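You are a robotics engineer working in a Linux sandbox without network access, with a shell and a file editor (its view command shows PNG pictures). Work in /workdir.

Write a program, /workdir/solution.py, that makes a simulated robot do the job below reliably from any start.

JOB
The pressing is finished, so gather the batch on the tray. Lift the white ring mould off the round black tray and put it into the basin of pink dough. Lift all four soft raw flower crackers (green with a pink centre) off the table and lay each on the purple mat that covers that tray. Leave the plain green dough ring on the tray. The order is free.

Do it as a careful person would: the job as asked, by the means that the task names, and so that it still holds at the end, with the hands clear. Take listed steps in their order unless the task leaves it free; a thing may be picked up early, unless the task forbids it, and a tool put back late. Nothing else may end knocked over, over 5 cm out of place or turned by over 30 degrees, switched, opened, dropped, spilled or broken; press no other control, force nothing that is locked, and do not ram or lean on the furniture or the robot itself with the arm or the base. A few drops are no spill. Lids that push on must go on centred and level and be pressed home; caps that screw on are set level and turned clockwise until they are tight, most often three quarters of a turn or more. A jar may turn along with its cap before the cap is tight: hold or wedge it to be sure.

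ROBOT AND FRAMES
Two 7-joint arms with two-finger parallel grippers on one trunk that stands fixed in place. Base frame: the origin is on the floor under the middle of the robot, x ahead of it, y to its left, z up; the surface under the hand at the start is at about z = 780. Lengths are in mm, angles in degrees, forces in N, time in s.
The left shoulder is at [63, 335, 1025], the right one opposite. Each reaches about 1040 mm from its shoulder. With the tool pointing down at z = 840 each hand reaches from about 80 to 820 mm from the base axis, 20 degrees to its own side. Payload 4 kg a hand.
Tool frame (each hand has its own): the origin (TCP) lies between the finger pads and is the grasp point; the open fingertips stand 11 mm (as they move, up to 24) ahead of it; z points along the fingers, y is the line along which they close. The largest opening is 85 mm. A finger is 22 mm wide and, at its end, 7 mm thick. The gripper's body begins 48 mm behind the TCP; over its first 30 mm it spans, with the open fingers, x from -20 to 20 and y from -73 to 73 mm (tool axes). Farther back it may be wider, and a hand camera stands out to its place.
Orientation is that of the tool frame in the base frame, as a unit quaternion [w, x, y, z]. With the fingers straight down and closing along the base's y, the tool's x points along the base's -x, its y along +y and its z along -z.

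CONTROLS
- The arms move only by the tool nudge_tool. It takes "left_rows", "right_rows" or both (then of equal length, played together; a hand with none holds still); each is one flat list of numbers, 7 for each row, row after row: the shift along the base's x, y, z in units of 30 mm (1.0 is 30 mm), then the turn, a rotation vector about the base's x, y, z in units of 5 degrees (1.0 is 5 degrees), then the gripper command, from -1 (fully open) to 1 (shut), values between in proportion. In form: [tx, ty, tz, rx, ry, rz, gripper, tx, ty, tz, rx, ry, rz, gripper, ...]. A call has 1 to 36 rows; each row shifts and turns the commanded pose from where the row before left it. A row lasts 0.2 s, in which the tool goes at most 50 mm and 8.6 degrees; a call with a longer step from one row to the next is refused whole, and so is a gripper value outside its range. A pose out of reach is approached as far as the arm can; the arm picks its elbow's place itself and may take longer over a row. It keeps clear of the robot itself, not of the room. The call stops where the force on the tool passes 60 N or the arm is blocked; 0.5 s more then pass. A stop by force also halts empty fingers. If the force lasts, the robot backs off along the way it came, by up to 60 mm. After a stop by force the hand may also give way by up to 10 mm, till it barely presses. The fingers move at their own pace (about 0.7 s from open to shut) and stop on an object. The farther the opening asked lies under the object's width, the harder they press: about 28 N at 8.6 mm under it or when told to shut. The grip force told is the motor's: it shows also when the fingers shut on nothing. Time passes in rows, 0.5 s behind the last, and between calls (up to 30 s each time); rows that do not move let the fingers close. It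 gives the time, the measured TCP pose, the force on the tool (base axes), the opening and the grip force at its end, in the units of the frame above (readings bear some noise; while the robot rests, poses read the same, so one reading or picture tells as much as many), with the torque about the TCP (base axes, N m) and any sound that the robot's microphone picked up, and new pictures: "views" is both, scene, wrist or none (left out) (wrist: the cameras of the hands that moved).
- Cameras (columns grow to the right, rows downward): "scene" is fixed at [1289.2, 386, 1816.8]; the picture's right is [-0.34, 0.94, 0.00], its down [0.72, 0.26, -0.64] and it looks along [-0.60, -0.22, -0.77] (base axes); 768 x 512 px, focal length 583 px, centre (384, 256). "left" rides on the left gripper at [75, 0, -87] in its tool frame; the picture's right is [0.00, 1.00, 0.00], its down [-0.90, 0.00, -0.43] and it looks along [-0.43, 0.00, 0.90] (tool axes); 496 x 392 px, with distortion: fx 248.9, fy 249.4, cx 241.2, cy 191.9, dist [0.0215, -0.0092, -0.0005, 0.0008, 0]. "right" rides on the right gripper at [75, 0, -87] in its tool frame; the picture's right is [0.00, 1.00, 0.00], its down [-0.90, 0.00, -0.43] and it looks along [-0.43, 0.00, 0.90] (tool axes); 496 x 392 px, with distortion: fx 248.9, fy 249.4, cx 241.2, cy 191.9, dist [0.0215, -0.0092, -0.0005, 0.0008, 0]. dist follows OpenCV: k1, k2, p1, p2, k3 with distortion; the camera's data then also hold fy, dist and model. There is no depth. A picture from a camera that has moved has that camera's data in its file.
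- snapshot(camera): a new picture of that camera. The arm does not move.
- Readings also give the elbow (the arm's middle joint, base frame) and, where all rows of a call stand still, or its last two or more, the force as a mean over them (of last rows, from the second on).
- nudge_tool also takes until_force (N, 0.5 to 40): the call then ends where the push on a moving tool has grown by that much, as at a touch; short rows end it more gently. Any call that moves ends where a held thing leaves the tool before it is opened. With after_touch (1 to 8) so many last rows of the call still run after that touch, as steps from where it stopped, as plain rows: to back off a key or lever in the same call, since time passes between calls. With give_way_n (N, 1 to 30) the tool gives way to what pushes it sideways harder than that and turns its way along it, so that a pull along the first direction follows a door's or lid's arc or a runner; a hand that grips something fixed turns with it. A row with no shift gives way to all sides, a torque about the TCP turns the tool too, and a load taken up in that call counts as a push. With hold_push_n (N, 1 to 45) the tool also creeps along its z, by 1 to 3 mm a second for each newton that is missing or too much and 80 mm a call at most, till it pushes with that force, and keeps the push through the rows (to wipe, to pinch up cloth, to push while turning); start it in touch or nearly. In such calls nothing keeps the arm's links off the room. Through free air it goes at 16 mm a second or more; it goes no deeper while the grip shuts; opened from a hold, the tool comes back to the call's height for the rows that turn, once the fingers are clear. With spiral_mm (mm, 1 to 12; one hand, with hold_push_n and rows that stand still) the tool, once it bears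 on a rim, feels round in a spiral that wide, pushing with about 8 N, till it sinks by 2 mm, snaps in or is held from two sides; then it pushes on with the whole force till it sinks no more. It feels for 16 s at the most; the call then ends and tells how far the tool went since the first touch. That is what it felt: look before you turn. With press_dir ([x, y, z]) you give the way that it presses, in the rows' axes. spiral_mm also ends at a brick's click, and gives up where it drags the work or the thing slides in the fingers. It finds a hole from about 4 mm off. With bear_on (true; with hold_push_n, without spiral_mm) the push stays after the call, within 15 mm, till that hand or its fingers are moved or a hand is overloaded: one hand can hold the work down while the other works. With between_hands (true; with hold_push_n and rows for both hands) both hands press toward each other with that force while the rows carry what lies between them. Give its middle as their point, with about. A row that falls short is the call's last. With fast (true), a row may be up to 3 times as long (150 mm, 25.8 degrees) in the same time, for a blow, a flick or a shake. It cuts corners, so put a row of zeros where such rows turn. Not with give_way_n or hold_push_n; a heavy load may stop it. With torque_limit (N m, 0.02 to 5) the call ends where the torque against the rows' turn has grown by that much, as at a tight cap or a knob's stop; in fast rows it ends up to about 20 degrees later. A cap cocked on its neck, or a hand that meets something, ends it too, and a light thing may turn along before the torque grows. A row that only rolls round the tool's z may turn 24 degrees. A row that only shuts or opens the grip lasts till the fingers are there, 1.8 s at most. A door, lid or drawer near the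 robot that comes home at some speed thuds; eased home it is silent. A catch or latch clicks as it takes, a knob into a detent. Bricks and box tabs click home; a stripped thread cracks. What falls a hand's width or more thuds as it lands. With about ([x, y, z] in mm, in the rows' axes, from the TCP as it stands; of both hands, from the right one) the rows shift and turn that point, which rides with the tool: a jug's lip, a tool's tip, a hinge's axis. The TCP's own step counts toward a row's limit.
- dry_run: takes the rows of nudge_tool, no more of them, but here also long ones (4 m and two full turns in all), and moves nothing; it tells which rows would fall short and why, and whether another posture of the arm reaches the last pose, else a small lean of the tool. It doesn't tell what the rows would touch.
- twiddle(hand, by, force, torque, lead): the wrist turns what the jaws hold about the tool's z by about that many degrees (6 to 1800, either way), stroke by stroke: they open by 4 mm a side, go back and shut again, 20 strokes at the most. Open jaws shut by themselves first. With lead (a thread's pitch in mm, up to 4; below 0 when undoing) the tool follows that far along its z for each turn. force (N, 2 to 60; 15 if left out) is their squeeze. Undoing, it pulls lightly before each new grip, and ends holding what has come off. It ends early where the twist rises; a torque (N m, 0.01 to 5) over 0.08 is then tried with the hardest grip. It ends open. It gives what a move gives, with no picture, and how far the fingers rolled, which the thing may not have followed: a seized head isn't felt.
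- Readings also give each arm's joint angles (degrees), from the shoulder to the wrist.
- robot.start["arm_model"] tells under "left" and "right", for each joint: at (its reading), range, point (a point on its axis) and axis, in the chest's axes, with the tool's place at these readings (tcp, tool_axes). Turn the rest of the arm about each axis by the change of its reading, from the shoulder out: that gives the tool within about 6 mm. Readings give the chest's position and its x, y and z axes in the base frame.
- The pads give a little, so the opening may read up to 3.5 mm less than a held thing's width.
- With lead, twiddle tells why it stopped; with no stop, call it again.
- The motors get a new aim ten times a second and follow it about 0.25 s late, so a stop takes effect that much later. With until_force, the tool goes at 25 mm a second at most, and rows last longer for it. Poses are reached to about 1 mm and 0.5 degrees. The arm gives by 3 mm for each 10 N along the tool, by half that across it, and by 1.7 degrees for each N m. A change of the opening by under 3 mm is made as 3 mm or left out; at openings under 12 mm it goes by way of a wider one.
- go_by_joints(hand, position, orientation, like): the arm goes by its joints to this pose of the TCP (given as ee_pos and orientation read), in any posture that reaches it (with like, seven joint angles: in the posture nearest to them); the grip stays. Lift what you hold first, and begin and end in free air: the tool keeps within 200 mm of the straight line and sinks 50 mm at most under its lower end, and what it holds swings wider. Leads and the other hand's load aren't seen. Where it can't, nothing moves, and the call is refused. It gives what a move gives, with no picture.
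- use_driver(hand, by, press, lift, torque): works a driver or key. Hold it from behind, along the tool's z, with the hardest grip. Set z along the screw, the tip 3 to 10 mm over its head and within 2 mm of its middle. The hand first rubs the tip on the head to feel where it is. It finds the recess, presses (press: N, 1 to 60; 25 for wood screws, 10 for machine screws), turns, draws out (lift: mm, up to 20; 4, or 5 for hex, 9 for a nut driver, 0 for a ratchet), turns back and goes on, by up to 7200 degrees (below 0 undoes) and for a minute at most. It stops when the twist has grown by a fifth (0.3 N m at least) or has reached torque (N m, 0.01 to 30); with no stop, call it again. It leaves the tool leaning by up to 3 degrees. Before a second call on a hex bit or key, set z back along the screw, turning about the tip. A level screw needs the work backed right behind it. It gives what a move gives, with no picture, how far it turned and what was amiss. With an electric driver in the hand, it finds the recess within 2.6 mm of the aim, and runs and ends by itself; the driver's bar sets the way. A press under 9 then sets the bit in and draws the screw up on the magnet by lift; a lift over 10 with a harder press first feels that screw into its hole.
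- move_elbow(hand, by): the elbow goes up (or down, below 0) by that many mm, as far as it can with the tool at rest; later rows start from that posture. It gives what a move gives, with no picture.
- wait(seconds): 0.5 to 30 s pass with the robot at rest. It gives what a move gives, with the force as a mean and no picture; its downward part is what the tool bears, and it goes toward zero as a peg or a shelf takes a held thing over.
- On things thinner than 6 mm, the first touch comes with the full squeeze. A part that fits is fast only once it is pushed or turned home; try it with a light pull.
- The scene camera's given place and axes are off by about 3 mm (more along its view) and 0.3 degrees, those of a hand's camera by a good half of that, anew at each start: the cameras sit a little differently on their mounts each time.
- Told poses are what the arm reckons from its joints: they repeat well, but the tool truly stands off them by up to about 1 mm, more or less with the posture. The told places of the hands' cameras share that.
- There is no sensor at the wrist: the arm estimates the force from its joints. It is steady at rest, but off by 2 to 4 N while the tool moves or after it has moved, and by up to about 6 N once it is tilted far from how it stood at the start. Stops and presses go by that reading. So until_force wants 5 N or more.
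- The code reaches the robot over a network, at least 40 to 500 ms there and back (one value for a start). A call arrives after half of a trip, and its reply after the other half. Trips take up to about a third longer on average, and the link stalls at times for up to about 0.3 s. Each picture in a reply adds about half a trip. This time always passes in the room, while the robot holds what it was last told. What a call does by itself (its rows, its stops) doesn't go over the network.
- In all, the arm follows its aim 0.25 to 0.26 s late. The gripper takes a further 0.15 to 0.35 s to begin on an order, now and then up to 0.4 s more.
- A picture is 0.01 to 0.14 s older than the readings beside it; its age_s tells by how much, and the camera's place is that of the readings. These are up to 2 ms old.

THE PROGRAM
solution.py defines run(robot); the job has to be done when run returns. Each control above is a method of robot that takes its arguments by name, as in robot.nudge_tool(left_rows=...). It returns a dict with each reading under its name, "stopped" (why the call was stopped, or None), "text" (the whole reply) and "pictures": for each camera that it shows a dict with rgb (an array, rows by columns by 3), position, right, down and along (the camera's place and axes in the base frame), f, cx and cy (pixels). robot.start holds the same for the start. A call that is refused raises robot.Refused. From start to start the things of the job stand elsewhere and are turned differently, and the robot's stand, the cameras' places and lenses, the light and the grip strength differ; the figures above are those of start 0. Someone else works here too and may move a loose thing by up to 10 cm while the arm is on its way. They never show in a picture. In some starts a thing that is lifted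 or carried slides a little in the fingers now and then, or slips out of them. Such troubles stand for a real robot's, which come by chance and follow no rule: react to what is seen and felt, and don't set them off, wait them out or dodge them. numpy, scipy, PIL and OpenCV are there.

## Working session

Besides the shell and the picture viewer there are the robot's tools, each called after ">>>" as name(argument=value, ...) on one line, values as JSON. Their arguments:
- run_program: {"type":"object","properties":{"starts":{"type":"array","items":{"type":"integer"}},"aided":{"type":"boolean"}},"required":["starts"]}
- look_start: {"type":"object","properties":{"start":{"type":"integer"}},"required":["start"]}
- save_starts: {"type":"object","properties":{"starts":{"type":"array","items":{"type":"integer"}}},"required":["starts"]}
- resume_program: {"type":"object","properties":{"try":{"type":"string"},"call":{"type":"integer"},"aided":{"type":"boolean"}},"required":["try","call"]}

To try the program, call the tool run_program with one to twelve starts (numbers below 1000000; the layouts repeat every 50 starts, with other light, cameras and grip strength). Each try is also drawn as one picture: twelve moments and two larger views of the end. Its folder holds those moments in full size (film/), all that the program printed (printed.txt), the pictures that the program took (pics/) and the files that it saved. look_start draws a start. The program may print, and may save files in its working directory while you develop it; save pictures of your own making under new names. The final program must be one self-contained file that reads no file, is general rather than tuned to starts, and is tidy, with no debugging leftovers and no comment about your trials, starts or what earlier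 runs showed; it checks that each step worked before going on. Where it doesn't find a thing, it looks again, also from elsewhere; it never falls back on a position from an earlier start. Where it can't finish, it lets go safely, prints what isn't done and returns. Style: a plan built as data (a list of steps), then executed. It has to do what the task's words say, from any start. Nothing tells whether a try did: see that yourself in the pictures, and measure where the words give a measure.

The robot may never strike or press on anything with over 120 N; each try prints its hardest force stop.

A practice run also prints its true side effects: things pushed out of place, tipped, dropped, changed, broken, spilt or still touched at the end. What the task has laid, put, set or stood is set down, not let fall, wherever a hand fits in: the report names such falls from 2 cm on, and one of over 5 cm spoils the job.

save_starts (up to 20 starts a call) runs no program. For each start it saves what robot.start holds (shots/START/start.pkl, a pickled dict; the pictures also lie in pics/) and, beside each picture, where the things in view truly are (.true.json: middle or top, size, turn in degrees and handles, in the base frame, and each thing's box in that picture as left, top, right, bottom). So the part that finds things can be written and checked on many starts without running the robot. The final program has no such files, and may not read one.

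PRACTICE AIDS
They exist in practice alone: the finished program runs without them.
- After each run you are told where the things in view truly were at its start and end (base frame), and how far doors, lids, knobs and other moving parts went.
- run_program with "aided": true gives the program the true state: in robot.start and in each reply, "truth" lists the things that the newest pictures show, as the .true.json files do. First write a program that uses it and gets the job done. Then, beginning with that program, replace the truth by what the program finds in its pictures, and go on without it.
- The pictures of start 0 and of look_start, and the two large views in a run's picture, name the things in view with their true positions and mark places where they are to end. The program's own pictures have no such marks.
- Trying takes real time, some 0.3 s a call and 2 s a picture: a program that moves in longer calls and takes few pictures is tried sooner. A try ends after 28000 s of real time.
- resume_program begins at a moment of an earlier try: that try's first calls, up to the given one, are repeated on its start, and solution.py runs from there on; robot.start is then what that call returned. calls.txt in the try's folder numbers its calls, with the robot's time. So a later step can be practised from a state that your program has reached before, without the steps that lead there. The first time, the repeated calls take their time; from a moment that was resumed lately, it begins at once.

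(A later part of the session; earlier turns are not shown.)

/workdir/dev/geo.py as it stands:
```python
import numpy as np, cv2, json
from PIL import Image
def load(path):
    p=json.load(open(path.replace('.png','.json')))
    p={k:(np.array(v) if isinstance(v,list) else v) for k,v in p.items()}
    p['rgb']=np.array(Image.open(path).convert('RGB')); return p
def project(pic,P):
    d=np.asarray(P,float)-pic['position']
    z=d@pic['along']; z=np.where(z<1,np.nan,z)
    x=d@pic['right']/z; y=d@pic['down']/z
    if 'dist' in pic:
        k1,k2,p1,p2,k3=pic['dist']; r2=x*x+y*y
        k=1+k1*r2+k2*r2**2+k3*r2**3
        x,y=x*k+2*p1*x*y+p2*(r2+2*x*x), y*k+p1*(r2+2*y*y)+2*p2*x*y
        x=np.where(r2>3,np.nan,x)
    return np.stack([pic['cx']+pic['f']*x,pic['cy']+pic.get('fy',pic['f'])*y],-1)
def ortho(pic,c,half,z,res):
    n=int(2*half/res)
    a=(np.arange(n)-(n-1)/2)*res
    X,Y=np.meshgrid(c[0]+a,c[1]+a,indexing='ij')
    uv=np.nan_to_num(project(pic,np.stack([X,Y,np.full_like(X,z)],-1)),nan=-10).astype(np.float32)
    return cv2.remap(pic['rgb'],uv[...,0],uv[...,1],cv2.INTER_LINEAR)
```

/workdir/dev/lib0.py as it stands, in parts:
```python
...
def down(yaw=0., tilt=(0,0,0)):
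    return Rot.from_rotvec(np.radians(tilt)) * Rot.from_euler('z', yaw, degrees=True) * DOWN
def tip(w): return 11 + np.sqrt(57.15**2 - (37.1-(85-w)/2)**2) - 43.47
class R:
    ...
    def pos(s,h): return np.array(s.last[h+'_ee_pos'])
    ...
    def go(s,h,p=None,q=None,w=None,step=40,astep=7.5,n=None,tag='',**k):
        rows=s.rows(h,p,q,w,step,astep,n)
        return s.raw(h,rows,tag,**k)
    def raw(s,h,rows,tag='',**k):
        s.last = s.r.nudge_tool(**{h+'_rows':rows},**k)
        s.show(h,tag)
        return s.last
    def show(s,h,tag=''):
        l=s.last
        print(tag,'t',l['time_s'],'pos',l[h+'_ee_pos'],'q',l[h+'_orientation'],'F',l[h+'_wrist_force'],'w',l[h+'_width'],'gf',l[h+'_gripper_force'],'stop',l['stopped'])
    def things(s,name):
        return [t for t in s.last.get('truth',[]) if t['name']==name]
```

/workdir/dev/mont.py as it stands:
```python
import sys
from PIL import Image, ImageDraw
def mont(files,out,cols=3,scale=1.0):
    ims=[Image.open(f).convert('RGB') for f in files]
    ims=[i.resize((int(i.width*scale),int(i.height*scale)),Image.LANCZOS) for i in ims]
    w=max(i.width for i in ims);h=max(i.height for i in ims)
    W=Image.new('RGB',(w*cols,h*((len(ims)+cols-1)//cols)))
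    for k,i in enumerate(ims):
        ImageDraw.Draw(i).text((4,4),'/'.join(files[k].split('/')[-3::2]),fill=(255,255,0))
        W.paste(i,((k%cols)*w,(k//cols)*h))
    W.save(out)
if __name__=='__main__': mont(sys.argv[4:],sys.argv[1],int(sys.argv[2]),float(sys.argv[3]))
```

View /workdir/v/a.png

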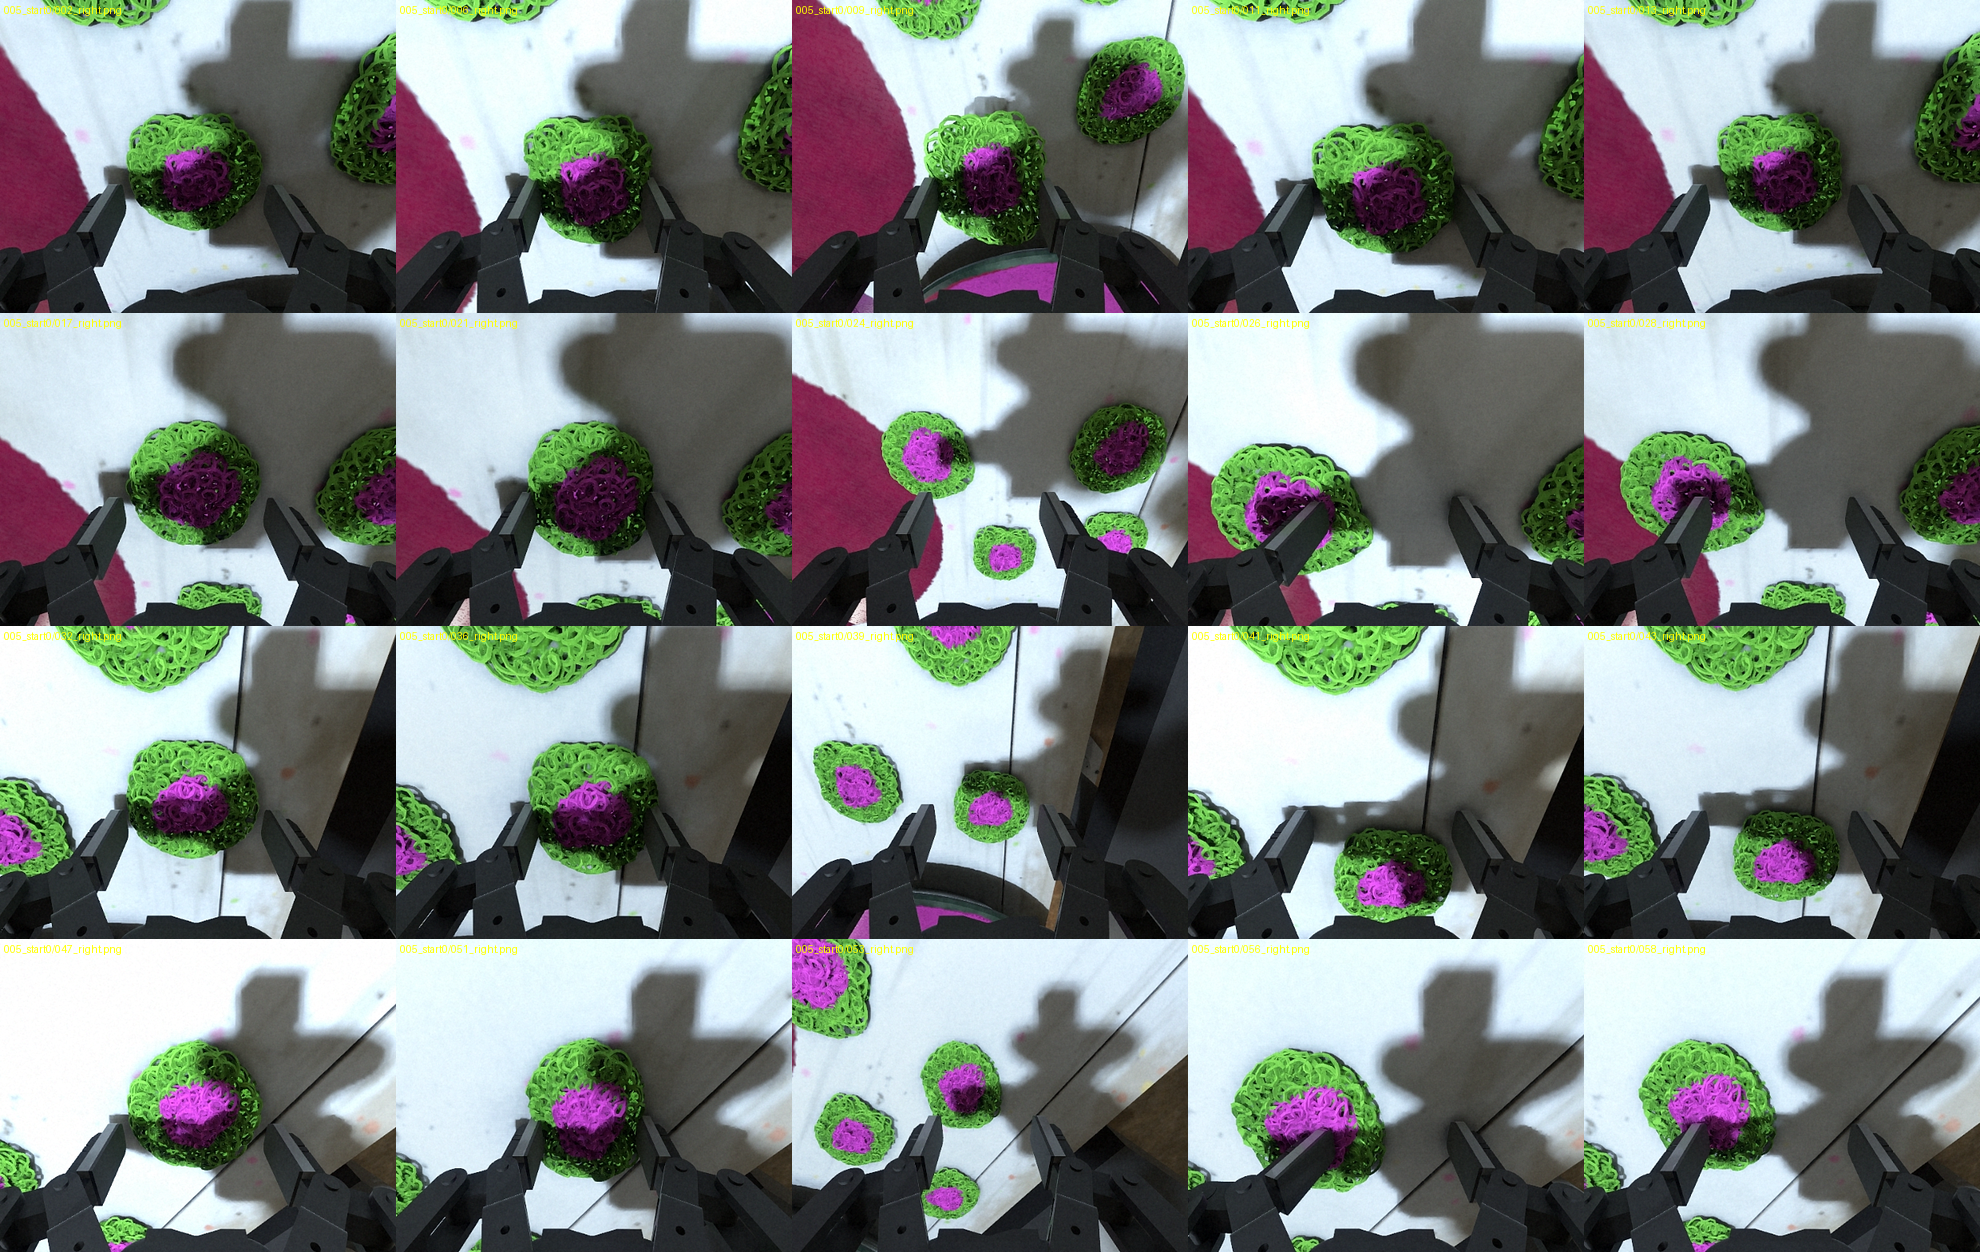

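```bash
cd /workdir; cat >> dev/lib0.py <<'EOF'
def cr(s,h='right'):
    for t in s.things('raw flower cracker'):
        if np.hypot(*(np.array(t['centre'][:2])-s.pos(h)[:2]))<70:
            tz=s.pos(h)[2]-tip(s.last[h+'_width'])
            print('    TRUE',t['centre'],'rel tip: c %.1f'%(t['centre'][2]-tz),[round(k[2]-tz) for k in t['corners']],'top %.0f'%(t['top_z']-tz), [k[:2] for k in t['corners']])
def g(w): return 1-2*w/85
def ramp(w0,w1,n):
    ws=np.linspace(w0,w1,n+1); rows=[]
    for a,b in zip(ws,ws[1:]): rows+=[0,0,float(tip(b)-tip(a))/30,0,0,0,float(g(b))]
    return rows
EOF
sed -i "s/'q',l\[h+'_orientation'\],//; s/'stop',l\['stopped'\])/'stop',(l['stopped'] or '')[:70])/" dev/lib0.py
cat > dev/e4.py <<'EOF'
def run(robot):
    s=R(robot); h='right'
    W={450.0:0}
    ws=(60,60,60,60) if abs(robot.start['left_ee_pos'][0]-457.0)<0.3 else (52,52,52,52)
    off=np.array(s.things('round footed tray')[0]['centre'][:2])-[449,8]
    for (c,yaw),w in zip([((479,-308),80),((500,-447),90),((347,-328),90),((369,-445),125)],ws):
        c=np.array(c)+off
        print('=====',c,w)
        s.go(h,[*c,850],down(yaw),w=85)
        s.go(h,[*c,803],down(yaw))
        s.go(h,[*c,786],step=2,until_force=5,tag='touch')
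        z0=s.pos(h)[2]-11
        s.raw(h,[0,0,-1/30,0,0,0,-1]+ramp(85,w,6),views='wrist',tag='shut'); s.w[h]=w; cr(s)
        s.go(h,[*c,z0+tip(w)+30],step=5,tag='lift',views='wrist'); cr(s)
        s.last=robot.wait(seconds=6)
        s.raw(h,[0,0,0.3,0,0,0,g(w)]*1+[0,0,-0.3,0,0,0,g(w)]*1+[.5,0,0,0,0,0,g(w)]*2+[-.5,0,0,0,0,0,g(w)]*2,views='wrist',tag='shake'); cr(s)
        s.go(h,[*c,z0+tip(w)+0.5],step=6,tag='lower')
        s.raw(h,ramp(w,85,6),views='wrist',tag='open'); s.w[h]=85; cr(s)
        s.go(h,[*c,812],step=5,views='wrist',tag='lift'); cr(s)
        s.go(h,[*c,860],step=10)
EOF
cat dev/lib0.py dev/e4.py > solution.py
```

```text
(no output)
```

>>> run_program(starts=[0,9], aided=true)

```text
start 0: the program ran to its end; ended at 115 s after 44 calls; force stops 0; side effects: none; picture: runs/006_start0/film.png
truly, at the start (base frame, mm): ring mould middle [484.0, 21.0, 842.0], turned 107.0 degrees; pink dough basin middle [784.0, 450.0, 863.0], turned -90.0 degrees; raw flower cracker middle [352.0, -335.0, 784.0]; round tray top top [449.0, 8.0, 832.0], turned -90.0 degrees; raw flower cracker middle [361.0, -449.0, 784.0]; raw flower cracker middle [485.0, -306.0, 785.0]; raw flower cracker middle [500.0, -449.0, 784.0]; net mat middle [439.0, 2.0, 835.0], its own corners [[301.0, 143.0, 835.0], [301.0, -135.0, 835.0], [561.0, -152.0, 835.0], [578.0, 141.0, 835.0]], 100% lying open; net mat middle [448.0, 8.0, 834.0], its own corners [[318.0, 157.0, 834.0], [296.0, -124.0, 834.0], [578.0, -142.0, 834.0], [583.0, 154.0, 834.0]], 100% lying open; net mat middle [453.0, 12.0, 833.0], its own corners [[311.0, 158.0, 833.0], [320.0, -144.0, 833.0], [595.0, -134.0, 833.0], [585.0, 166.0, 833.0]], 100% lying open; green dough ring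 middle [436.0, 141.0, 839.0]; round footed tray middle [449.0, 8.0, 806.0], turned -90.0 degrees
truly, at the end (base frame, mm): ring mould middle [484.0, 21.0, 842.0], turned 107.0 degrees; pink dough basin middle [784.0, 450.0, 863.0], turned -90.0 degrees; raw flower cracker middle [349.0, -335.0, 785.0]; round tray top top [449.0, 8.0, 832.0], turned -90.0 degrees; raw flower cracker middle [365.0, -445.0, 784.0]; raw flower cracker middle [492.0, -307.0, 785.0]; raw flower cracker middle [502.0, -451.0, 785.0]; net mat middle [439.0, 2.0, 835.0], its own corners [[301.0, 143.0, 835.0], [301.0, -135.0, 835.0], [561.0, -152.0, 835.0], [578.0, 141.0, 835.0]], 100% lying open; net mat middle [448.0, 8.0, 834.0], its own corners [[318.0, 157.0, 834.0], [296.0, -124.0, 834.0], [578.0, -142.0, 834.0], [583.0, 154.0, 834.0]], 100% lying open; net mat middle [453.0, 12.0, 833.0], its own corners [[311.0, 158.0, 833.0], [320.0, -144.0, 833.0], [595.0, -134.0, 833.0], [585.0, 166.0, 833.0]], 100% lying open; green dough ring middle [436.0, 141.0, 839.0]; round footed tray middle [449.0, 8.0, 806.0], turned -90.0 degrees; net mat middle [755.0, -340.0, 781.0], its own corners [[631.0, -175.0, 781.0], [619.0, -492.0, 781.0], [908.0, -476.0, 781.0], [891.0, -188.0, 784.0]], 100% lying open
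, -366.0], [369.0, -295.0], [329.0, -301.0], [320.0, -361.0]]
shake t 78.9 pos [346.6, -327.4, 827.8] F [1.2, 1.1, -0.3] w 59.2 gf 0.6 stop 
    TRUE [348.0, -334.0, 803.0] rel tip: c -5.5 [-4, -7, -12, -3] top 8 [[370.0, -366.0], [369.0, -295.0], [329.0, -301.0], [319.0, -359.0]]
lower t 81.0 pos [347.4, -328.5, 799.8] F [1.0, 1.4, 3.6] w 59.6 gf 2.1 stop 
open t 83.2 pos [347.4, -328.4, 791.6] F [0.6, 1.2, 1.5] w 85.3 gf 0.0 stop 
    TRUE [349.0, -335.0, 785.0] rel tip: c 4.3 [0, 4, 4, 3] top 12 [[369.0, -296.0], [329.0, -301.0], [314.0, -357.0], [373.0, -367.0]]
lift t 85.2 pos [347.3, -328.0, 811.9] F [0.6, 0.3, 0.4] w 85.3 gf 0.0 stop 
    TRUE [349.0, -335.0, 785.0] rel tip: c -16.0 [-20, -16, -16, -17] top -8 [[369.0, -296.0], [329.0, -301.0], [314.0, -357.0], [373.0, -367.0]]
 t 87.4 pos [347.1, -328.0, 860.4] F [1.1, 0.8, 2.7] w 85.3 gf 0.1 stop 
===== [ 369. -445.] 60
 t 89.3 pos [368.6, -445.4, 848.7] F [1.2, 2.1, 0.8] w 85.3 gf 0.2 stop 
 t 90.7 pos [368.8, -444.2, 802.9] F [1.0, -0.2, 1.6] w 85.3 gf 0.1 stop 
touch t 93.4 pos [369.1, -445.5, 790.7] F [1.6, 0.3, 2.9] w 85.3 gf 0.3 stop stopped in row 9 (right hand): the force on the tool changed by as muc
shut t 95.7 pos [369.3, -445.3, 798.7] F [-0.4, 1.2, 3.3] w 60.5 gf 2.4 stop 
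    TRUE [365.0, -447.0, 785.0] rel tip: c 5.3 [4, 4, 1, 5] top 16 [[411.0, -463.0], [382.0, -411.0], [333.0, -441.0], [387.0, -490.0]]
lift t 98.2 pos [369.0, -444.8, 827.6] F [1.4, 0.5, 0.2] w 59.6 gf 1.0 stop 
    TRUE [365.0, -446.0, 813.0] rel tip: c 4.6 [3, 4, 2, 4] top 15 [[412.0, -462.0], [381.0, -410.0], [333.0, -440.0], [388.0, -490.0]]
shake t 107.5 pos [369.1, -445.1, 828.0] F [1.2, 0.2, 0.8] w 59.6 gf 0.6 stop 
    TRUE [366.0, -447.0, 808.0] rel tip: c -0.8 [4, 2, -1, -1] top 6 [[412.0, -463.0], [381.0, -411.0], [334.0, -440.0], [369.0, -487.0]]
lower t 109.1 pos [369.3, -445.4, 810.8] F [0.7, -0.2, 2.0] w 59.6 gf 0.1 stop stopped in row 4 (right hand): the held thing left the tool; the comma
open t 111.2 pos [369.2, -445.5, 802.5] F [0.0, -0.5, 0.8] w 85.3 gf 0.1 stop 
    TRUE [365.0, -445.0, 785.0] rel tip: c -6.6 [-7, -6, -10, -8] top 1 [[411.0, -462.0], [384.0, -409.0], [333.0, -436.0], [385.0, -489.0]]
lift t 112.8 pos [368.9, -445.6, 812.5] F [1.3, 1.1, -0.4] w 85.3 gf 0.1 stop 
    TRUE [365.0, -445.0, 784.0] rel tip: c -17.6 [-18, -18, -20, -18] top -9 [[411.0, -462.0], [363.0, -407.0], [333.0, -436.0], [385.0, -489.0]]
 t 114.9 pos [368.9, -444.9, 860.3] F [0.1, 1.8, 1.5] w 85.3 gf 0.0 stop

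start 9: the program crashed; ended at 4 s after 3 calls; force stops 0; side effects: none; picture: runs/006_start9/film.png
truly, at the start (base frame, mm): ring mould middle [399.0, -71.0, 842.0], turned 134.0 degrees; pink dough basin middle [784.0, 450.0, 863.0], turned -90.0 degrees; raw flower cracker middle [352.0, -335.0, 784.0]; round tray top top [449.0, 8.0, 832.0], turned -90.0 degrees; raw flower cracker middle [361.0, -449.0, 784.0]; raw flower cracker middle [485.0, -306.0, 785.0]; raw flower cracker middle [500.0, -449.0, 784.0]; net mat middle [441.0, 3.0, 835.0], its own corners [[300.0, 143.0, 835.0], [304.0, -135.0, 835.0], [563.0, -150.0, 835.0], [579.0, 142.0, 835.0]], 100% lying open; net mat middle [448.0, 8.0, 834.0], its own corners [[318.0, 157.0, 834.0], [297.0, -125.0, 834.0], [578.0, -142.0, 834.0], [583.0, 154.0, 834.0]], 100% lying open; green dough ring middle [436.0, 142.0, 839.0]; net mat middle [453.0, 12.0, 833.0], its own corners [[311.0, 158.0, 833.0], [320.0, -144.0, 833.0], [595.0, -134.0, 833.0], [585.0, 166.0, 833.0]], 100% lying open; round footed tray middle [449.0, 8.0, 806.0], turned -90.0 degrees
truly, at the end (base frame, mm): ring mould middle [399.0, -71.0, 842.0], turned 134.0 degrees; pink dough basin middle [784.0, 450.0, 863.0], turned -90.0 degrees; raw flower cracker middle [352.0, -335.0, 784.0]; round tray top top [449.0, 8.0, 832.0], turned -90.0 degrees; raw flower cracker middle [361.0, -449.0, 784.0]; raw flower cracker middle [485.0, -306.0, 785.0]; raw flower cracker middle [500.0, -449.0, 784.0]; net mat middle [755.0, -340.0, 781.0], its own corners [[631.0, -175.0, 781.0], [619.0, -492.0, 781.0], [908.0, -476.0, 781.0], [891.0, -188.0, 784.0]], 100% lying open; net mat middle [441.0, 3.0, 835.0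], its own corners [[300.0, 143.0, 835.0], [304.0, -135.0, 835.0], [563.0, -150.0, 835.0], [579.0, 142.0, 835.0]], 100% lying open; net mat middle [448.0, 8.0, 834.0], its own corners [[318.0, 157.0, 834.0], [297.0, -125.0, 834.0], [578.0, -142.0, 834.0], [583.0, 154.0, 834.0]], 100% lying open; round footed tray middle [449.0, 8.0, 806.0], turned -90.0 degrees; net mat middle [453.0, 12.0, 833.0], its own corners [[311.0, 158.0, 833.0], [320.0, -144.0, 833.0], [595.0, -134.0, 833.0], [585.0, 166.0, 833.0]], 100% lying open; green dough ring middle [436.0, 142.0, 839.0]
===== [ 479. -308.] 52
 t 2.9 pos [463.3, -308.5, 883.3] F [-1.0, -0.6, 1.5] w 85.2 gf 0.1 stop 
 t 3.7 pos [463.7, -307.1, 873.7] F [-0.2, -1.0, 1.5] w 85.2 gf 0.1 stop 
Traceback (most recent call last):
  File "solution.py", line 53, in run
    s.go(h,[*c,786],step=2,until_force=5,tag='touch')
    ~~~~^^^^^^^^^^^^^^^^^^^^^^^^^^^^^^^^^^^^^^^^^^^^^
  File "solution.py", line 23, in go
    return s.raw(h,rows,tag,**k)
           ~~~~~^^^^^^^^^^^^^^^^
  File "solution.py", line 25, in raw
    s.last = s.r.nudge_tool(**{h+'_rows':rows},**k)
             ~~~~~~~~~~~~~~^^^^^^^^^^^^^^^^^^^^^^^^
Refused: rows must be a list of 7 to 252 entries
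```

```bash
cd /workdir; ls runs; for d in $(ls -d runs/* | tail -2); do cut -c1-190 $d/printed.txt | grep -v '^ t'; done; python3 dev/mont.py v/a.png 5 0.8 $(ls $(ls -d runs/* | tail -2| head -1)/pics/*_right.png | grep -v 000_ | sort);  python3 dev/mont.py v/b.png 5 0.8 $(ls $(ls -d runs/* | tail -1)/pics/*_right.png | grep -v 000_ | sort)
```

```text
002_start1
003_start0
004_start0
005_start0
006_start0
006_start9
===== [ 479. -308.] 60
touch t 7.4 pos [479.2, -308.5, 790.8] F [1.1, 1.3, 1.9] w 85.3 gf 0.5 stop stopped in row 9 (right hand): the force on the tool changed by as muc
shut t 9.7 pos [479.7, -307.8, 798.6] F [2.0, -0.1, 4.0] w 60.5 gf 2.5 stop 
    TRUE [483.0, -305.0, 785.0] rel tip: c 5.4 [3, 6, 4, 5] top 13 [[508.0, -280.0], [457.0, -279.0], [447.0, -331.0], [502.0, -341.0]]
lift t 12.2 pos [478.3, -308.0, 828.1] F [-0.7, 0.9, 1.2] w 60.1 gf 0.7 stop 
    TRUE [481.0, -305.0, 809.0] rel tip: c -0.0 [0, 7, -3, 3] top 8 [[506.0, -279.0], [457.0, -280.0], [446.0, -332.0], [500.0, -341.0]]
shake t 21.5 pos [478.3, -308.6, 827.4] F [1.8, 1.7, 1.4] w 59.6 gf 0.7 stop 
    TRUE [481.0, -305.0, 803.0] rel tip: c -5.2 [1, 4, -11, -3] top 8 [[504.0, -280.0], [473.0, -269.0], [446.0, -331.0], [498.0, -341.0]]
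lower t 23.6 pos [478.9, -307.8, 799.9] F [0.9, 0.3, 2.2] w 60.1 gf 0.9 stop 
open t 25.7 pos [479.1, -307.7, 792.0] F [1.2, 1.7, 3.4] w 85.3 gf 0.0 stop 
    TRUE [489.0, -305.0, 785.0] rel tip: c 3.9 [3, 4, 3, 3] top 11 [[518.0, -287.0], [484.0, -268.0], [451.0, -331.0], [484.0, -350.0]]
lift t 27.8 pos [478.7, -308.1, 812.2] F [1.1, 0.1, 0.2] w 85.3 gf 0.2 stop 
    TRUE [491.0, -306.0, 791.0] rel tip: c -10.3 [-5, -15, -18, -9] top 2 [[520.0, -288.0], [486.0, -270.0], [453.0, -331.0], [484.0, -350.0]]
===== [ 500. -447.] 60
touch t 36.0 pos [500.0, -446.6, 790.8] F [0.7, 0.2, 2.0] w 85.3 gf 0.1 stop stopped in row 9 (right hand): the force on the tool changed by as muc
shut t 38.3 pos [498.9, -446.5, 798.8] F [-1.4, 1.4, 5.3] w 60.9 gf 2.8 stop 
    TRUE [500.0, -449.0, 785.0] rel tip: c 5.1 [2, 4, 1, 4] top 14 [[526.0, -484.0], [525.0, -419.0], [469.0, -429.0], [474.0, -484.0]]
lift t 40.8 pos [501.1, -447.0, 827.9] F [1.4, 0.9, -0.1] w 60.1 gf 0.1 stop 
    TRUE [503.0, -450.0, 810.0] rel tip: c 1.2 [-3, 3, 1, 3] top 8 [[528.0, -485.0], [533.0, -424.0], [471.0, -429.0], [476.0, -484.0]]
shake t 50.1 pos [501.1, -446.5, 827.5] F [0.5, 0.3, -0.1] w 60.1 gf 0.1 stop 
    TRUE [504.0, -450.0, 803.0] rel tip: c -5.4 [-6, -8, -8, 0] top 9 [[529.0, -485.0], [521.0, -413.0], [471.0, -430.0], [482.0, -486.0]]
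lower t 52.2 pos [499.9, -447.7, 799.9] F [2.4, 1.0, 1.7] w 60.5 gf 1.5 stop 
open t 54.3 pos [500.1, -447.8, 791.8] F [1.7, 0.0, 2.0] w 84.8 gf 0.0 stop 
    TRUE [502.0, -451.0, 785.0] rel tip: c 4.3 [3, 3, 1, 5] top 12 [[532.0, -483.0], [535.0, -427.0], [469.0, -430.0], [474.0, -484.0]]
lift t 56.4 pos [499.9, -446.8, 811.6] F [2.0, 1.5, 0.9] w 84.8 gf 0.0 stop 
    TRUE [502.0, -451.0, 785.0] rel tip: c -15.5 [-17, -17, -20, -16] top -8 [[532.0, -483.0], [535.0, -427.0], [469.0, -430.0], [474.0, -484.0]]
===== [ 347. -328.] 60
touch t 64.8 pos [347.1, -328.9, 790.9] F [0.7, 0.3, 2.9] w 85.3 gf 0.0 stop stopped in row 9 (right hand): the force on the tool changed by as muc
shut t 67.2 pos [347.2, -328.7, 799.0] F [-0.1, 1.1, 4.2] w 60.5 gf 2.8 stop 
    TRUE [349.0, -335.0, 785.0] rel tip: c 5.0 [4, 1, 5, 3] top 14 [[373.0, -367.0], [368.0, -295.0], [329.0, -301.0], [316.0, -357.0]]
lift t 69.6 pos [347.1, -327.8, 828.0] F [-0.8, 0.3, 1.2] w 59.2 gf 0.6 stop 
    TRUE [349.0, -334.0, 806.0] rel tip: c -2.7 [-2, -7, -9, -2] top 7 [[372.0, -366.0], [369.0, -295.0], [329.0, -301.0], [320.0, -361.0]]
shake t 78.9 pos [346.6, -327.4, 827.8] F [1.2, 1.1, -0.3] w 59.2 gf 0.6 stop 
    TRUE [348.0, -334.0, 803.0] rel tip: c -5.5 [-4, -7, -12, -3] top 8 [[370.0, -366.0], [369.0, -295.0], [329.0, -301.0], [319.0, -359.0]]
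lower t 81.0 pos [347.4, -328.5, 799.8] F [1.0, 1.4, 3.6] w 59.6 gf 2.1 stop 
open t 83.2 pos [347.4, -328.4, 791.6] F [0.6, 1.2, 1.5] w 85.3 gf 0.0 stop 
    TRUE [349.0, -335.0, 785.0] rel tip: c 4.3 [0, 4, 4, 3] top 12 [[369.0, -296.0], [329.0, -301.0], [314.0, -357.0], [373.0, -367.0]]
lift t 85.2 pos [347.3, -328.0, 811.9] F [0.6, 0.3, 0.4] w 85.3 gf 0.0 stop 
    TRUE [349.0, -335.0, 785.0] rel tip: c -16.0 [-20, -16, -16, -17] top -8 [[369.0, -296.0], [329.0, -301.0], [314.0, -357.0], [373.0, -367.0]]
===== [ 369. -445.] 60
touch t 93.4 pos [369.1, -445.5, 790.7] F [1.6, 0.3, 2.9] w 85.3 gf 0.3 stop stopped in row 9 (right hand): the force on the tool changed by as muc
shut t 95.7 pos [369.3, -445.3, 798.7] F [-0.4, 1.2, 3.3] w 60.5 gf 2.4 stop 
    TRUE [365.0, -447.0, 785.0] rel tip: c 5.3 [4, 4, 1, 5] top 16 [[411.0, -463.0], [382.0, -411.0], [333.0, -441.0], [387.0, -490.0]]
lift t 98.2 pos [369.0, -444.8, 827.6] F [1.4, 0.5, 0.2] w 59.6 gf 1.0 stop 
    TRUE [365.0, -446.0, 813.0] rel tip: c 4.6 [3, 4, 2, 4] top 15 [[412.0, -462.0], [381.0, -410.0], [333.0, -440.0], [388.0, -490.0]]
shake t 107.5 pos [369.1, -445.1, 828.0] F [1.2, 0.2, 0.8] w 59.6 gf 0.6 stop 
    TRUE [366.0, -447.0, 808.0] rel tip: c -0.8 [4, 2, -1, -1] top 6 [[412.0, -463.0], [381.0, -411.0], [334.0, -440.0], [369.0, -487.0]]
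lower t 109.1 pos [369.3, -445.4, 810.8] F [0.7, -0.2, 2.0] w 59.6 gf 0.1 stop stopped in row 4 (right hand): the held thing left the tool; the comma
open t 111.2 pos [369.2, -445.5, 802.5] F [0.0, -0.5, 0.8] w 85.3 gf 0.1 stop 
    TRUE [365.0, -445.0, 785.0] rel tip: c -6.6 [-7, -6, -10, -8] top 1 [[411.0, -462.0], [384.0, -409.0], [333.0, -436.0], [385.0, -489.0]]
lift t 112.8 pos [368.9, -445.6, 812.5] F [1.3, 1.1, -0.4] w 85.3 gf 0.1 stop 
    TRUE [365.0, -445.0, 784.0] rel tip: c -17.6 [-18, -18, -20, -18] top -9 [[411.0, -462.0], [363.0, -407.0], [333.0, -436.0], [385.0, -489.0]]
===== [ 479. -308.] 52
Traceback (most recent call last):
  File "solution.py", line 53, in run
    s.go(h,[*c,786],step=2,until_force=5,tag='touch')
    ~~~~^^^^^^^^^^^^^^^^^^^^^^^^^^^^^^^^^^^^^^^^^^^^^
  File "solution.py", line 23, in go
    return s.raw(h,rows,tag,**k)
           ~~~~~^^^^^^^^^^^^^^^^
  File "solution.py", line 25, in raw
    s.last = s.r.nudge_tool(**{h+'_rows':rows},**k)
             ~~~~~~~~~~~~~~^^^^^^^^^^^^^^^^^^^^^^^^
Refused: rows must be a list of 7 to 252 entriesTraceback (most recent call last):
  File "/workdir/dev/mont.py", line 12, in <module>
    if __name__=='__main__': mont(sys.argv[4:],sys.argv[1],int(sys.argv[2]),float(sys.argv[3]))
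                             ~~~~^^^^^^^^^^^^^^^^^^^^^^^^^^^^^^^^^^^^^^^^^^^^^^^^^^^^^^^^^^^^^^
  File "/workdir/dev/mont.py", line 6, in mont
    w=max(i.width for i in ims);h=max(i.height for i in ims)
ValueError: max() iterable argument is empty
```

```bash
cd /workdir; python3 - <<'EOF'
from PIL import Image
import glob
fs=sorted(glob.glob('runs/006_start0/pics/*_right.png'))[1:]
W=Image.new('RGB',(390*5,330*4))
for i,f in enumerate(fs):
    W.paste(Image.open(f).crop((115,110,375,330)).resize((390,330),Image.LANCZOS),(i%5*390,i//5*330))
W.save('v/a.png')
EOF
cat runs/006_start9/calls.txt; python3 -c "
import pickle
for s in range(20):
    d=pickle.load(open(f'shots/{s}/start.pkl','rb')); print(s,d['left_joint angles'],d['right_joint angles'])"
```

```text
1 2.9 s nudge_tool
2 3.7 s nudge_tool
0 [29.4, 26.2, -11.6, 49.8, 5.2, 104.4, 141.4] [64.0, 19.0, 98.9, 83.3, -19.0, 99.2, -147.8]
1 [30.5, 25.0, -8.1, 53.6, 3.5, 101.7, 142.9] [42.7, 20.1, 75.3, 78.9, -19.5, 95.5, -150.3]
2 [38.6, 10.1, 1.4, 70.0, -0.3, 99.8, 142.8] [46.3, 19.4, 78.0, 80.4, -19.0, 95.0, -150.7]
3 [37.8, 13.3, -3.6, 74.6, 0.8, 92.0, 138.6] [86.7, -12.7, 46.8, 77.1, 9.9, 111.1, 143.1]
4 [34.8, 29.5, -6.3, 42.4, 3.3, 108.2, 140.6] [119.3, -35.0, 60.1, 88.0, 31.7, 108.5, 126.6]
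5 [26.9, 25.0, -13.9, 51.5, 6.0, 104.1, 141.9] [33.4, -0.5, 5.5, 75.8, 0.0, 104.8, 152.1]
6 [38.2, 12.5, -2.3, 75.7, 0.5, 91.8, 139.7] [76.2, -9.4, 41.9, 78.3, 6.5, 108.6, 147.4]
7 [33.6, 14.1, -9.9, 67.9, 2.4, 98.2, 137.1] [85.3, -7.6, 50.5, 79.4, 6.0, 105.4, 146.7]
8 [40.2, 15.7, -2.1, 61.0, 0.6, 103.4, 137.9] [30.7, 10.3, 64.4, 77.2, -9.3, 98.2, -148.0]
9 [35.9, 14.8, -7.8, 68.4, 2.0, 96.9, 136.8] [83.3, -18.0, 56.4, 86.9, 15.2, 102.9, 155.4]
10 [34.6, 28.4, -2.5, 39.0, 1.3, 112.6, 143.7] [112.6, -30.4, 78.2, 86.0, 30.1, 99.3, 149.2]
11 [35.9, 12.1, -4.6, 71.8, 1.0, 96.0, 139.7] [-41.7, 15.0, -76.2, 74.6, 14.9, 101.4, 149.0]
12 [35.8, 29.6, -0.8, 35.7, 0.3, 114.5, 143.6] [31.5, -2.7, 4.6, 82.1, 0.2, 100.5, 153.1]
13 [43.8, 40.2, -0.3, 22.1, 0.3, 117.5, 136.1] [31.9, 12.3, 59.0, 81.2, -10.5, 92.2, -154.0]
14 [40.7, 20.4, -8.7, 65.1, 3.0, 94.7, 131.4] [103.6, -15.1, 73.7, 82.5, 14.8, 101.4, 152.5]
15 [30.3, 41.1, -7.7, 29.9, 5.5, 109.0, 145.6] [-2.5, 1.2, 9.3, 80.9, -0.2, 97.9, -168.3]
16 [30.7, 29.5, -12.4, 35.7, 6.7, 115.2, 141.2] [117.4, -35.6, 57.6, 87.7, 31.5, 110.1, 126.5]
17 [32.9, 27.2, -5.8, 45.4, 2.8, 107.5, 142.7] [118.6, -32.7, 78.8, 84.1, 32.7, 100.9, 145.1]
18 [36.3, 34.0, -9.0, 30.1, 5.6, 116.0, 138.6] [-96.1, -21.7, -66.9, 87.0, -20.3, 101.1, -153.3]
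19 [52.0, 21.6, 7.6, 63.1, -2.8, 95.4, 134.8] [88.0, -15.6, 61.3, 81.9, 14.1, 105.4, 156.3]
```

View /workdir/v/a.png

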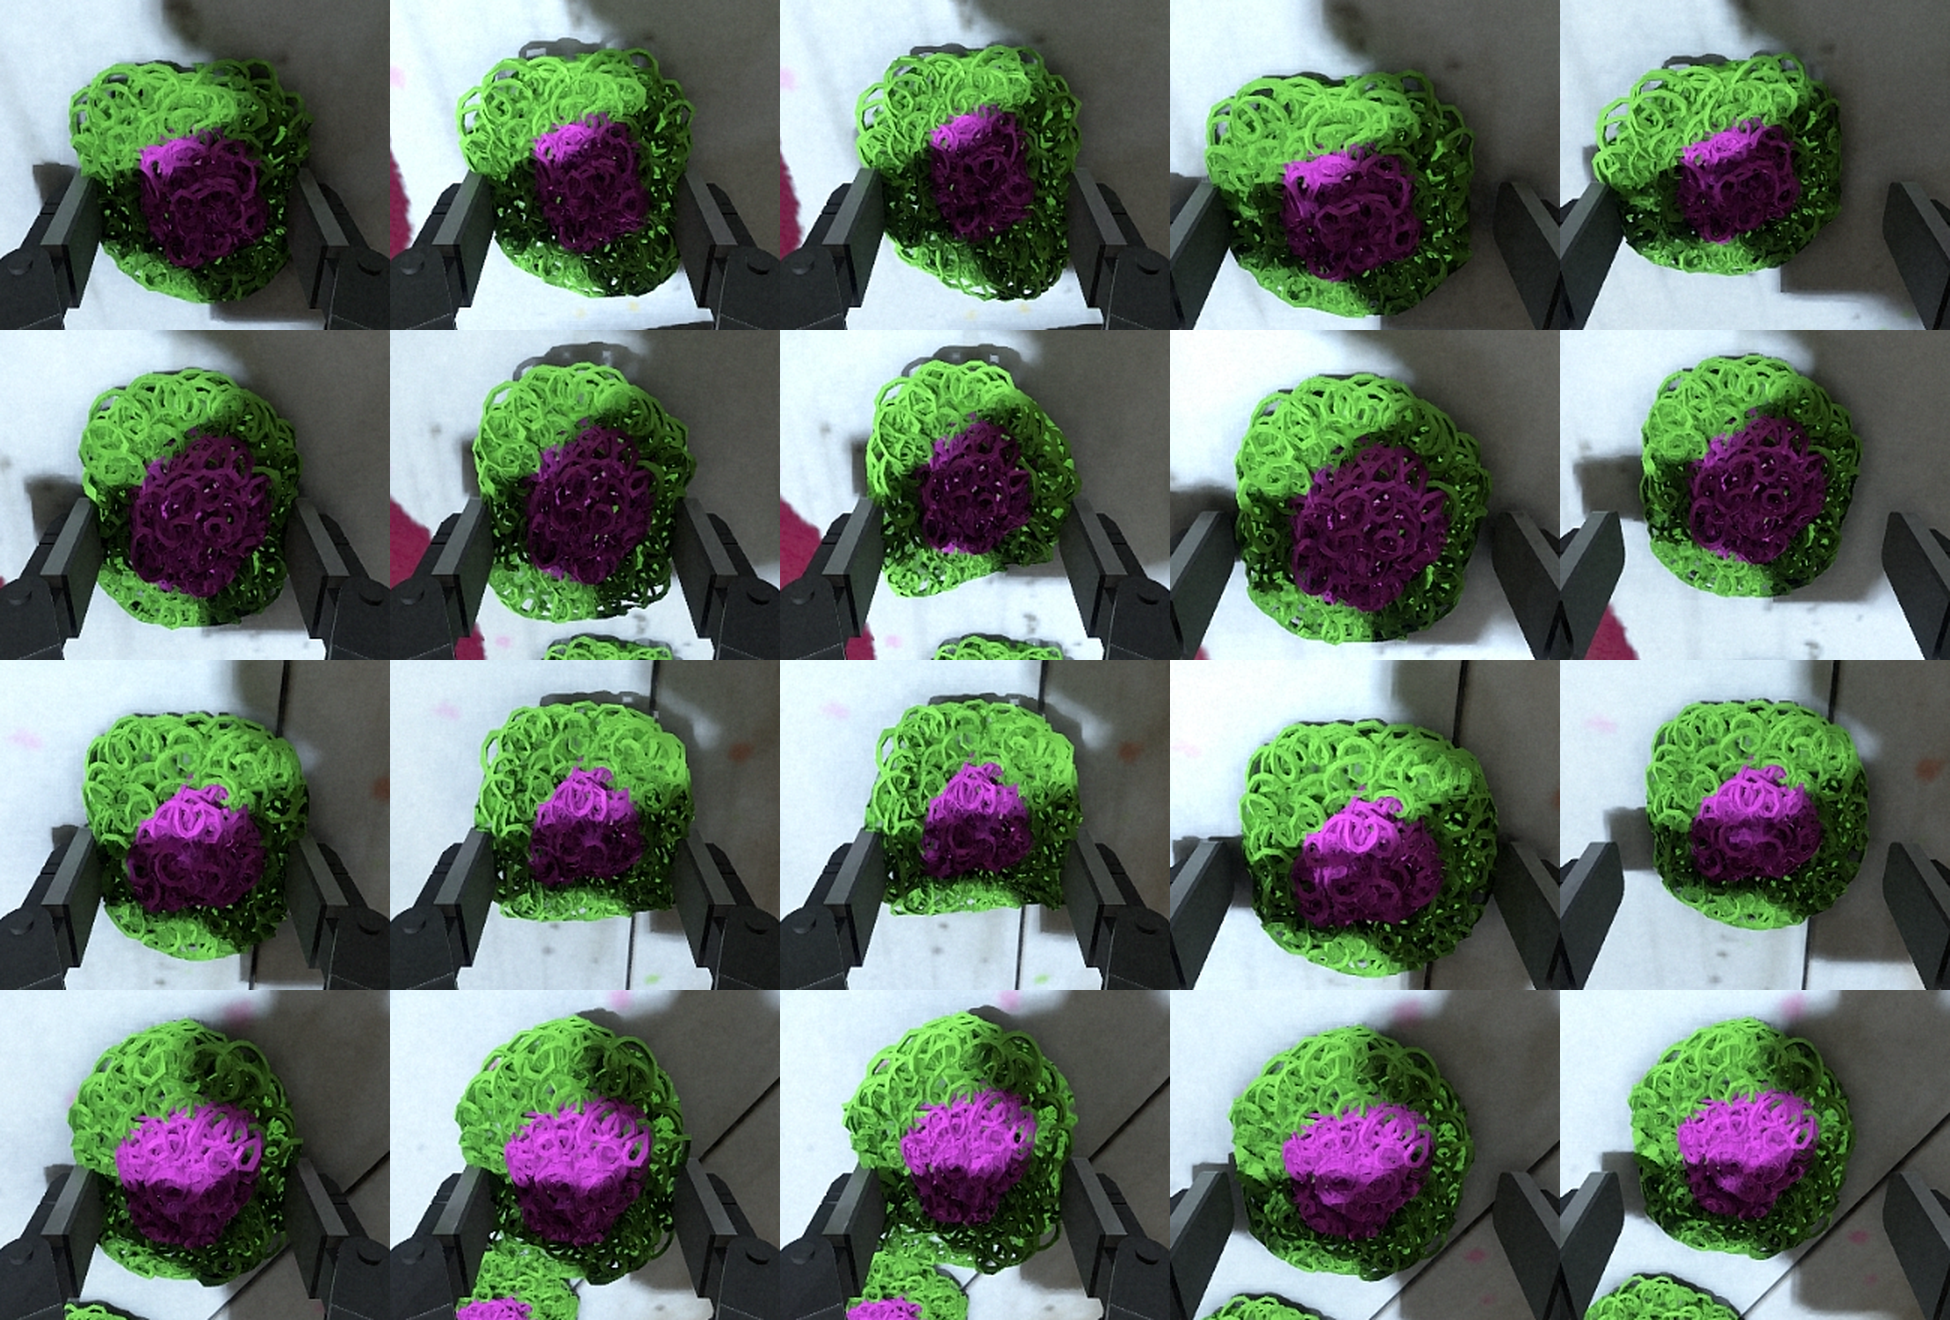

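```bash
cd /workdir; pip list 2>/dev/null | head -30; cat > dev/sweep.py <<'EOF'
import sys,json,glob; sys.path.insert(0,'dev')
from geo import *
pics=[]
for s in range(20):
    T=json.load(open(f'shots/{s}/pics/000_scene.true.json'))['things']
    b=[t for t in T if t['name']=='pink dough basin']
    if not b: continue
    p=load(f'shots/{s}/pics/000_scene.png'); p['position']=p['position']-np.array([*b[0]['centre'][:2],0])
    if p['position'][2]>1800 and np.hypot(*p['position'][:2])<650: pics.append(p)
for f in ('043','045','046'):
    p=load(f'runs/003_start0/pics/{f}_left.png'); p['position']=p['position']-np.array([784,450,0]); pics.append(p)
print(len(pics))
zs=np.arange(780,960,3.)
cost=[]
for z in zs:
    I=[]
    for p in pics:
        o=ortho(p,(0,0),230,z,2).astype(np.float32); m=o.sum(2)>0
        o=np.log(o+20); o=o-cv2.GaussianBlur(o,(0,0),8); o[~m]=np.nan; I.append(o)
    I=np.array(I); c=np.nanmean(np.abs(I-np.nanmedian(I,0)),0).sum(2)/(np.nanmean(np.abs(I),0).sum(2)+.03)
    cost.append(cv2.GaussianBlur(np.nan_to_num(c,nan=1),(0,0),3))
Z=zs[np.argmin(cost,0)]
np.set_printoptions(linewidth=200)
print('y   ',(np.arange(35,200,10)*2-229))
for i in range(25,200,8): print('%4d'%(i*2-229),Z[i,35:200:10].astype(int))
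out=[ortho(pics[-1],(0,0),230,z,0.7) for z in (787,835,946)]
for o in out:
    for r in (100,120,214): cv2.circle(o,(328,328),int(r/.7),(255,255,0),1)
    cv2.circle(o,(328,328),3,(255,255,0),-1)
Image.fromarray(np.hstack(out)).save('v/a.png')
EOF
python3 -W ignore dev/sweep.py
```

```text
11
y    [-159 -139 -119  -99  -79  -59  -39  -19    1   21   41   61   81  101  121  141  161]
-179 [915 957 957 918 939 939 936 927 879 873 945 945 936 957 957 951 927]
-163 [939 957 924 942 849 936 927 903 840 870 855 864 951 933 837 780 951]
-147 [957 918 945 849 849 834 909 897 921 882 837 837 891 873 855 792 957]
-131 [912 939 837 846 846 828 828 894 843 837 837 831 915 891 870 900 939]
-115 [930 957 843 840 843 843 843 855 858 849 843 837 819 804 858 846 948]
 -99 [942 810 831 828 846 837 834 834 867 852 846 837 828 804 798 873 945]
 -83 [957 822 816 831 840 900 900 840 852 846 843 864 831 819 813 903 942]
 -67 [957 816 822 822 831 933 822 825 831 834 780 864 825 825 804 804 951]
 -51 [780 807 825 822 870 951 804 816 822 813 801 780 825 816 810 804 819]
 -35 [798 792 813 813 885 780 924 810 813 831 819 816 816 810 789 780 792]
 -19 [828 792 792 801 810 813 810 813 813 813 813 810 807 816 807 789 810]
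  -3 [843 780 798 807 849 783 813 819 813 807 810 810 807 798 819 798 783]
  13 [822 780 795 804 810 810 810 816 813 804 804 807 804 780 786 801 864]
  29 [831 789 792 801 807 807 813 810 807 792 798 813 780 786 783 804 909]
  45 [840 795 792 798 801 801 807 807 807 786 783 780 780 786 792 906 780]
  61 [900 867 834 798 795 795 822 810 795 795 780 780 786 792 798 804 780]
  77 [894 822 816 780 780 783 849 849 783 783 780 810 813 801 801 837 915]
  93 [945 906 807 825 780 783 789 783 783 783 783 780 780 801 846 870 867]
 109 [939 945 939 813 810 807 783 921 783 783 786 783 807 843 852 939 951]
 125 [939 942 945 801 807 957 954 930 810 801 801 801 849 876 957 867 912]
 141 [939 939 942 945 954 804 834 948 807 813 870 864 933 957 831 945 801]
 157 [936 942 939 939 942 828 903 822 810 885 957 804 780 933 882 840 789]
```

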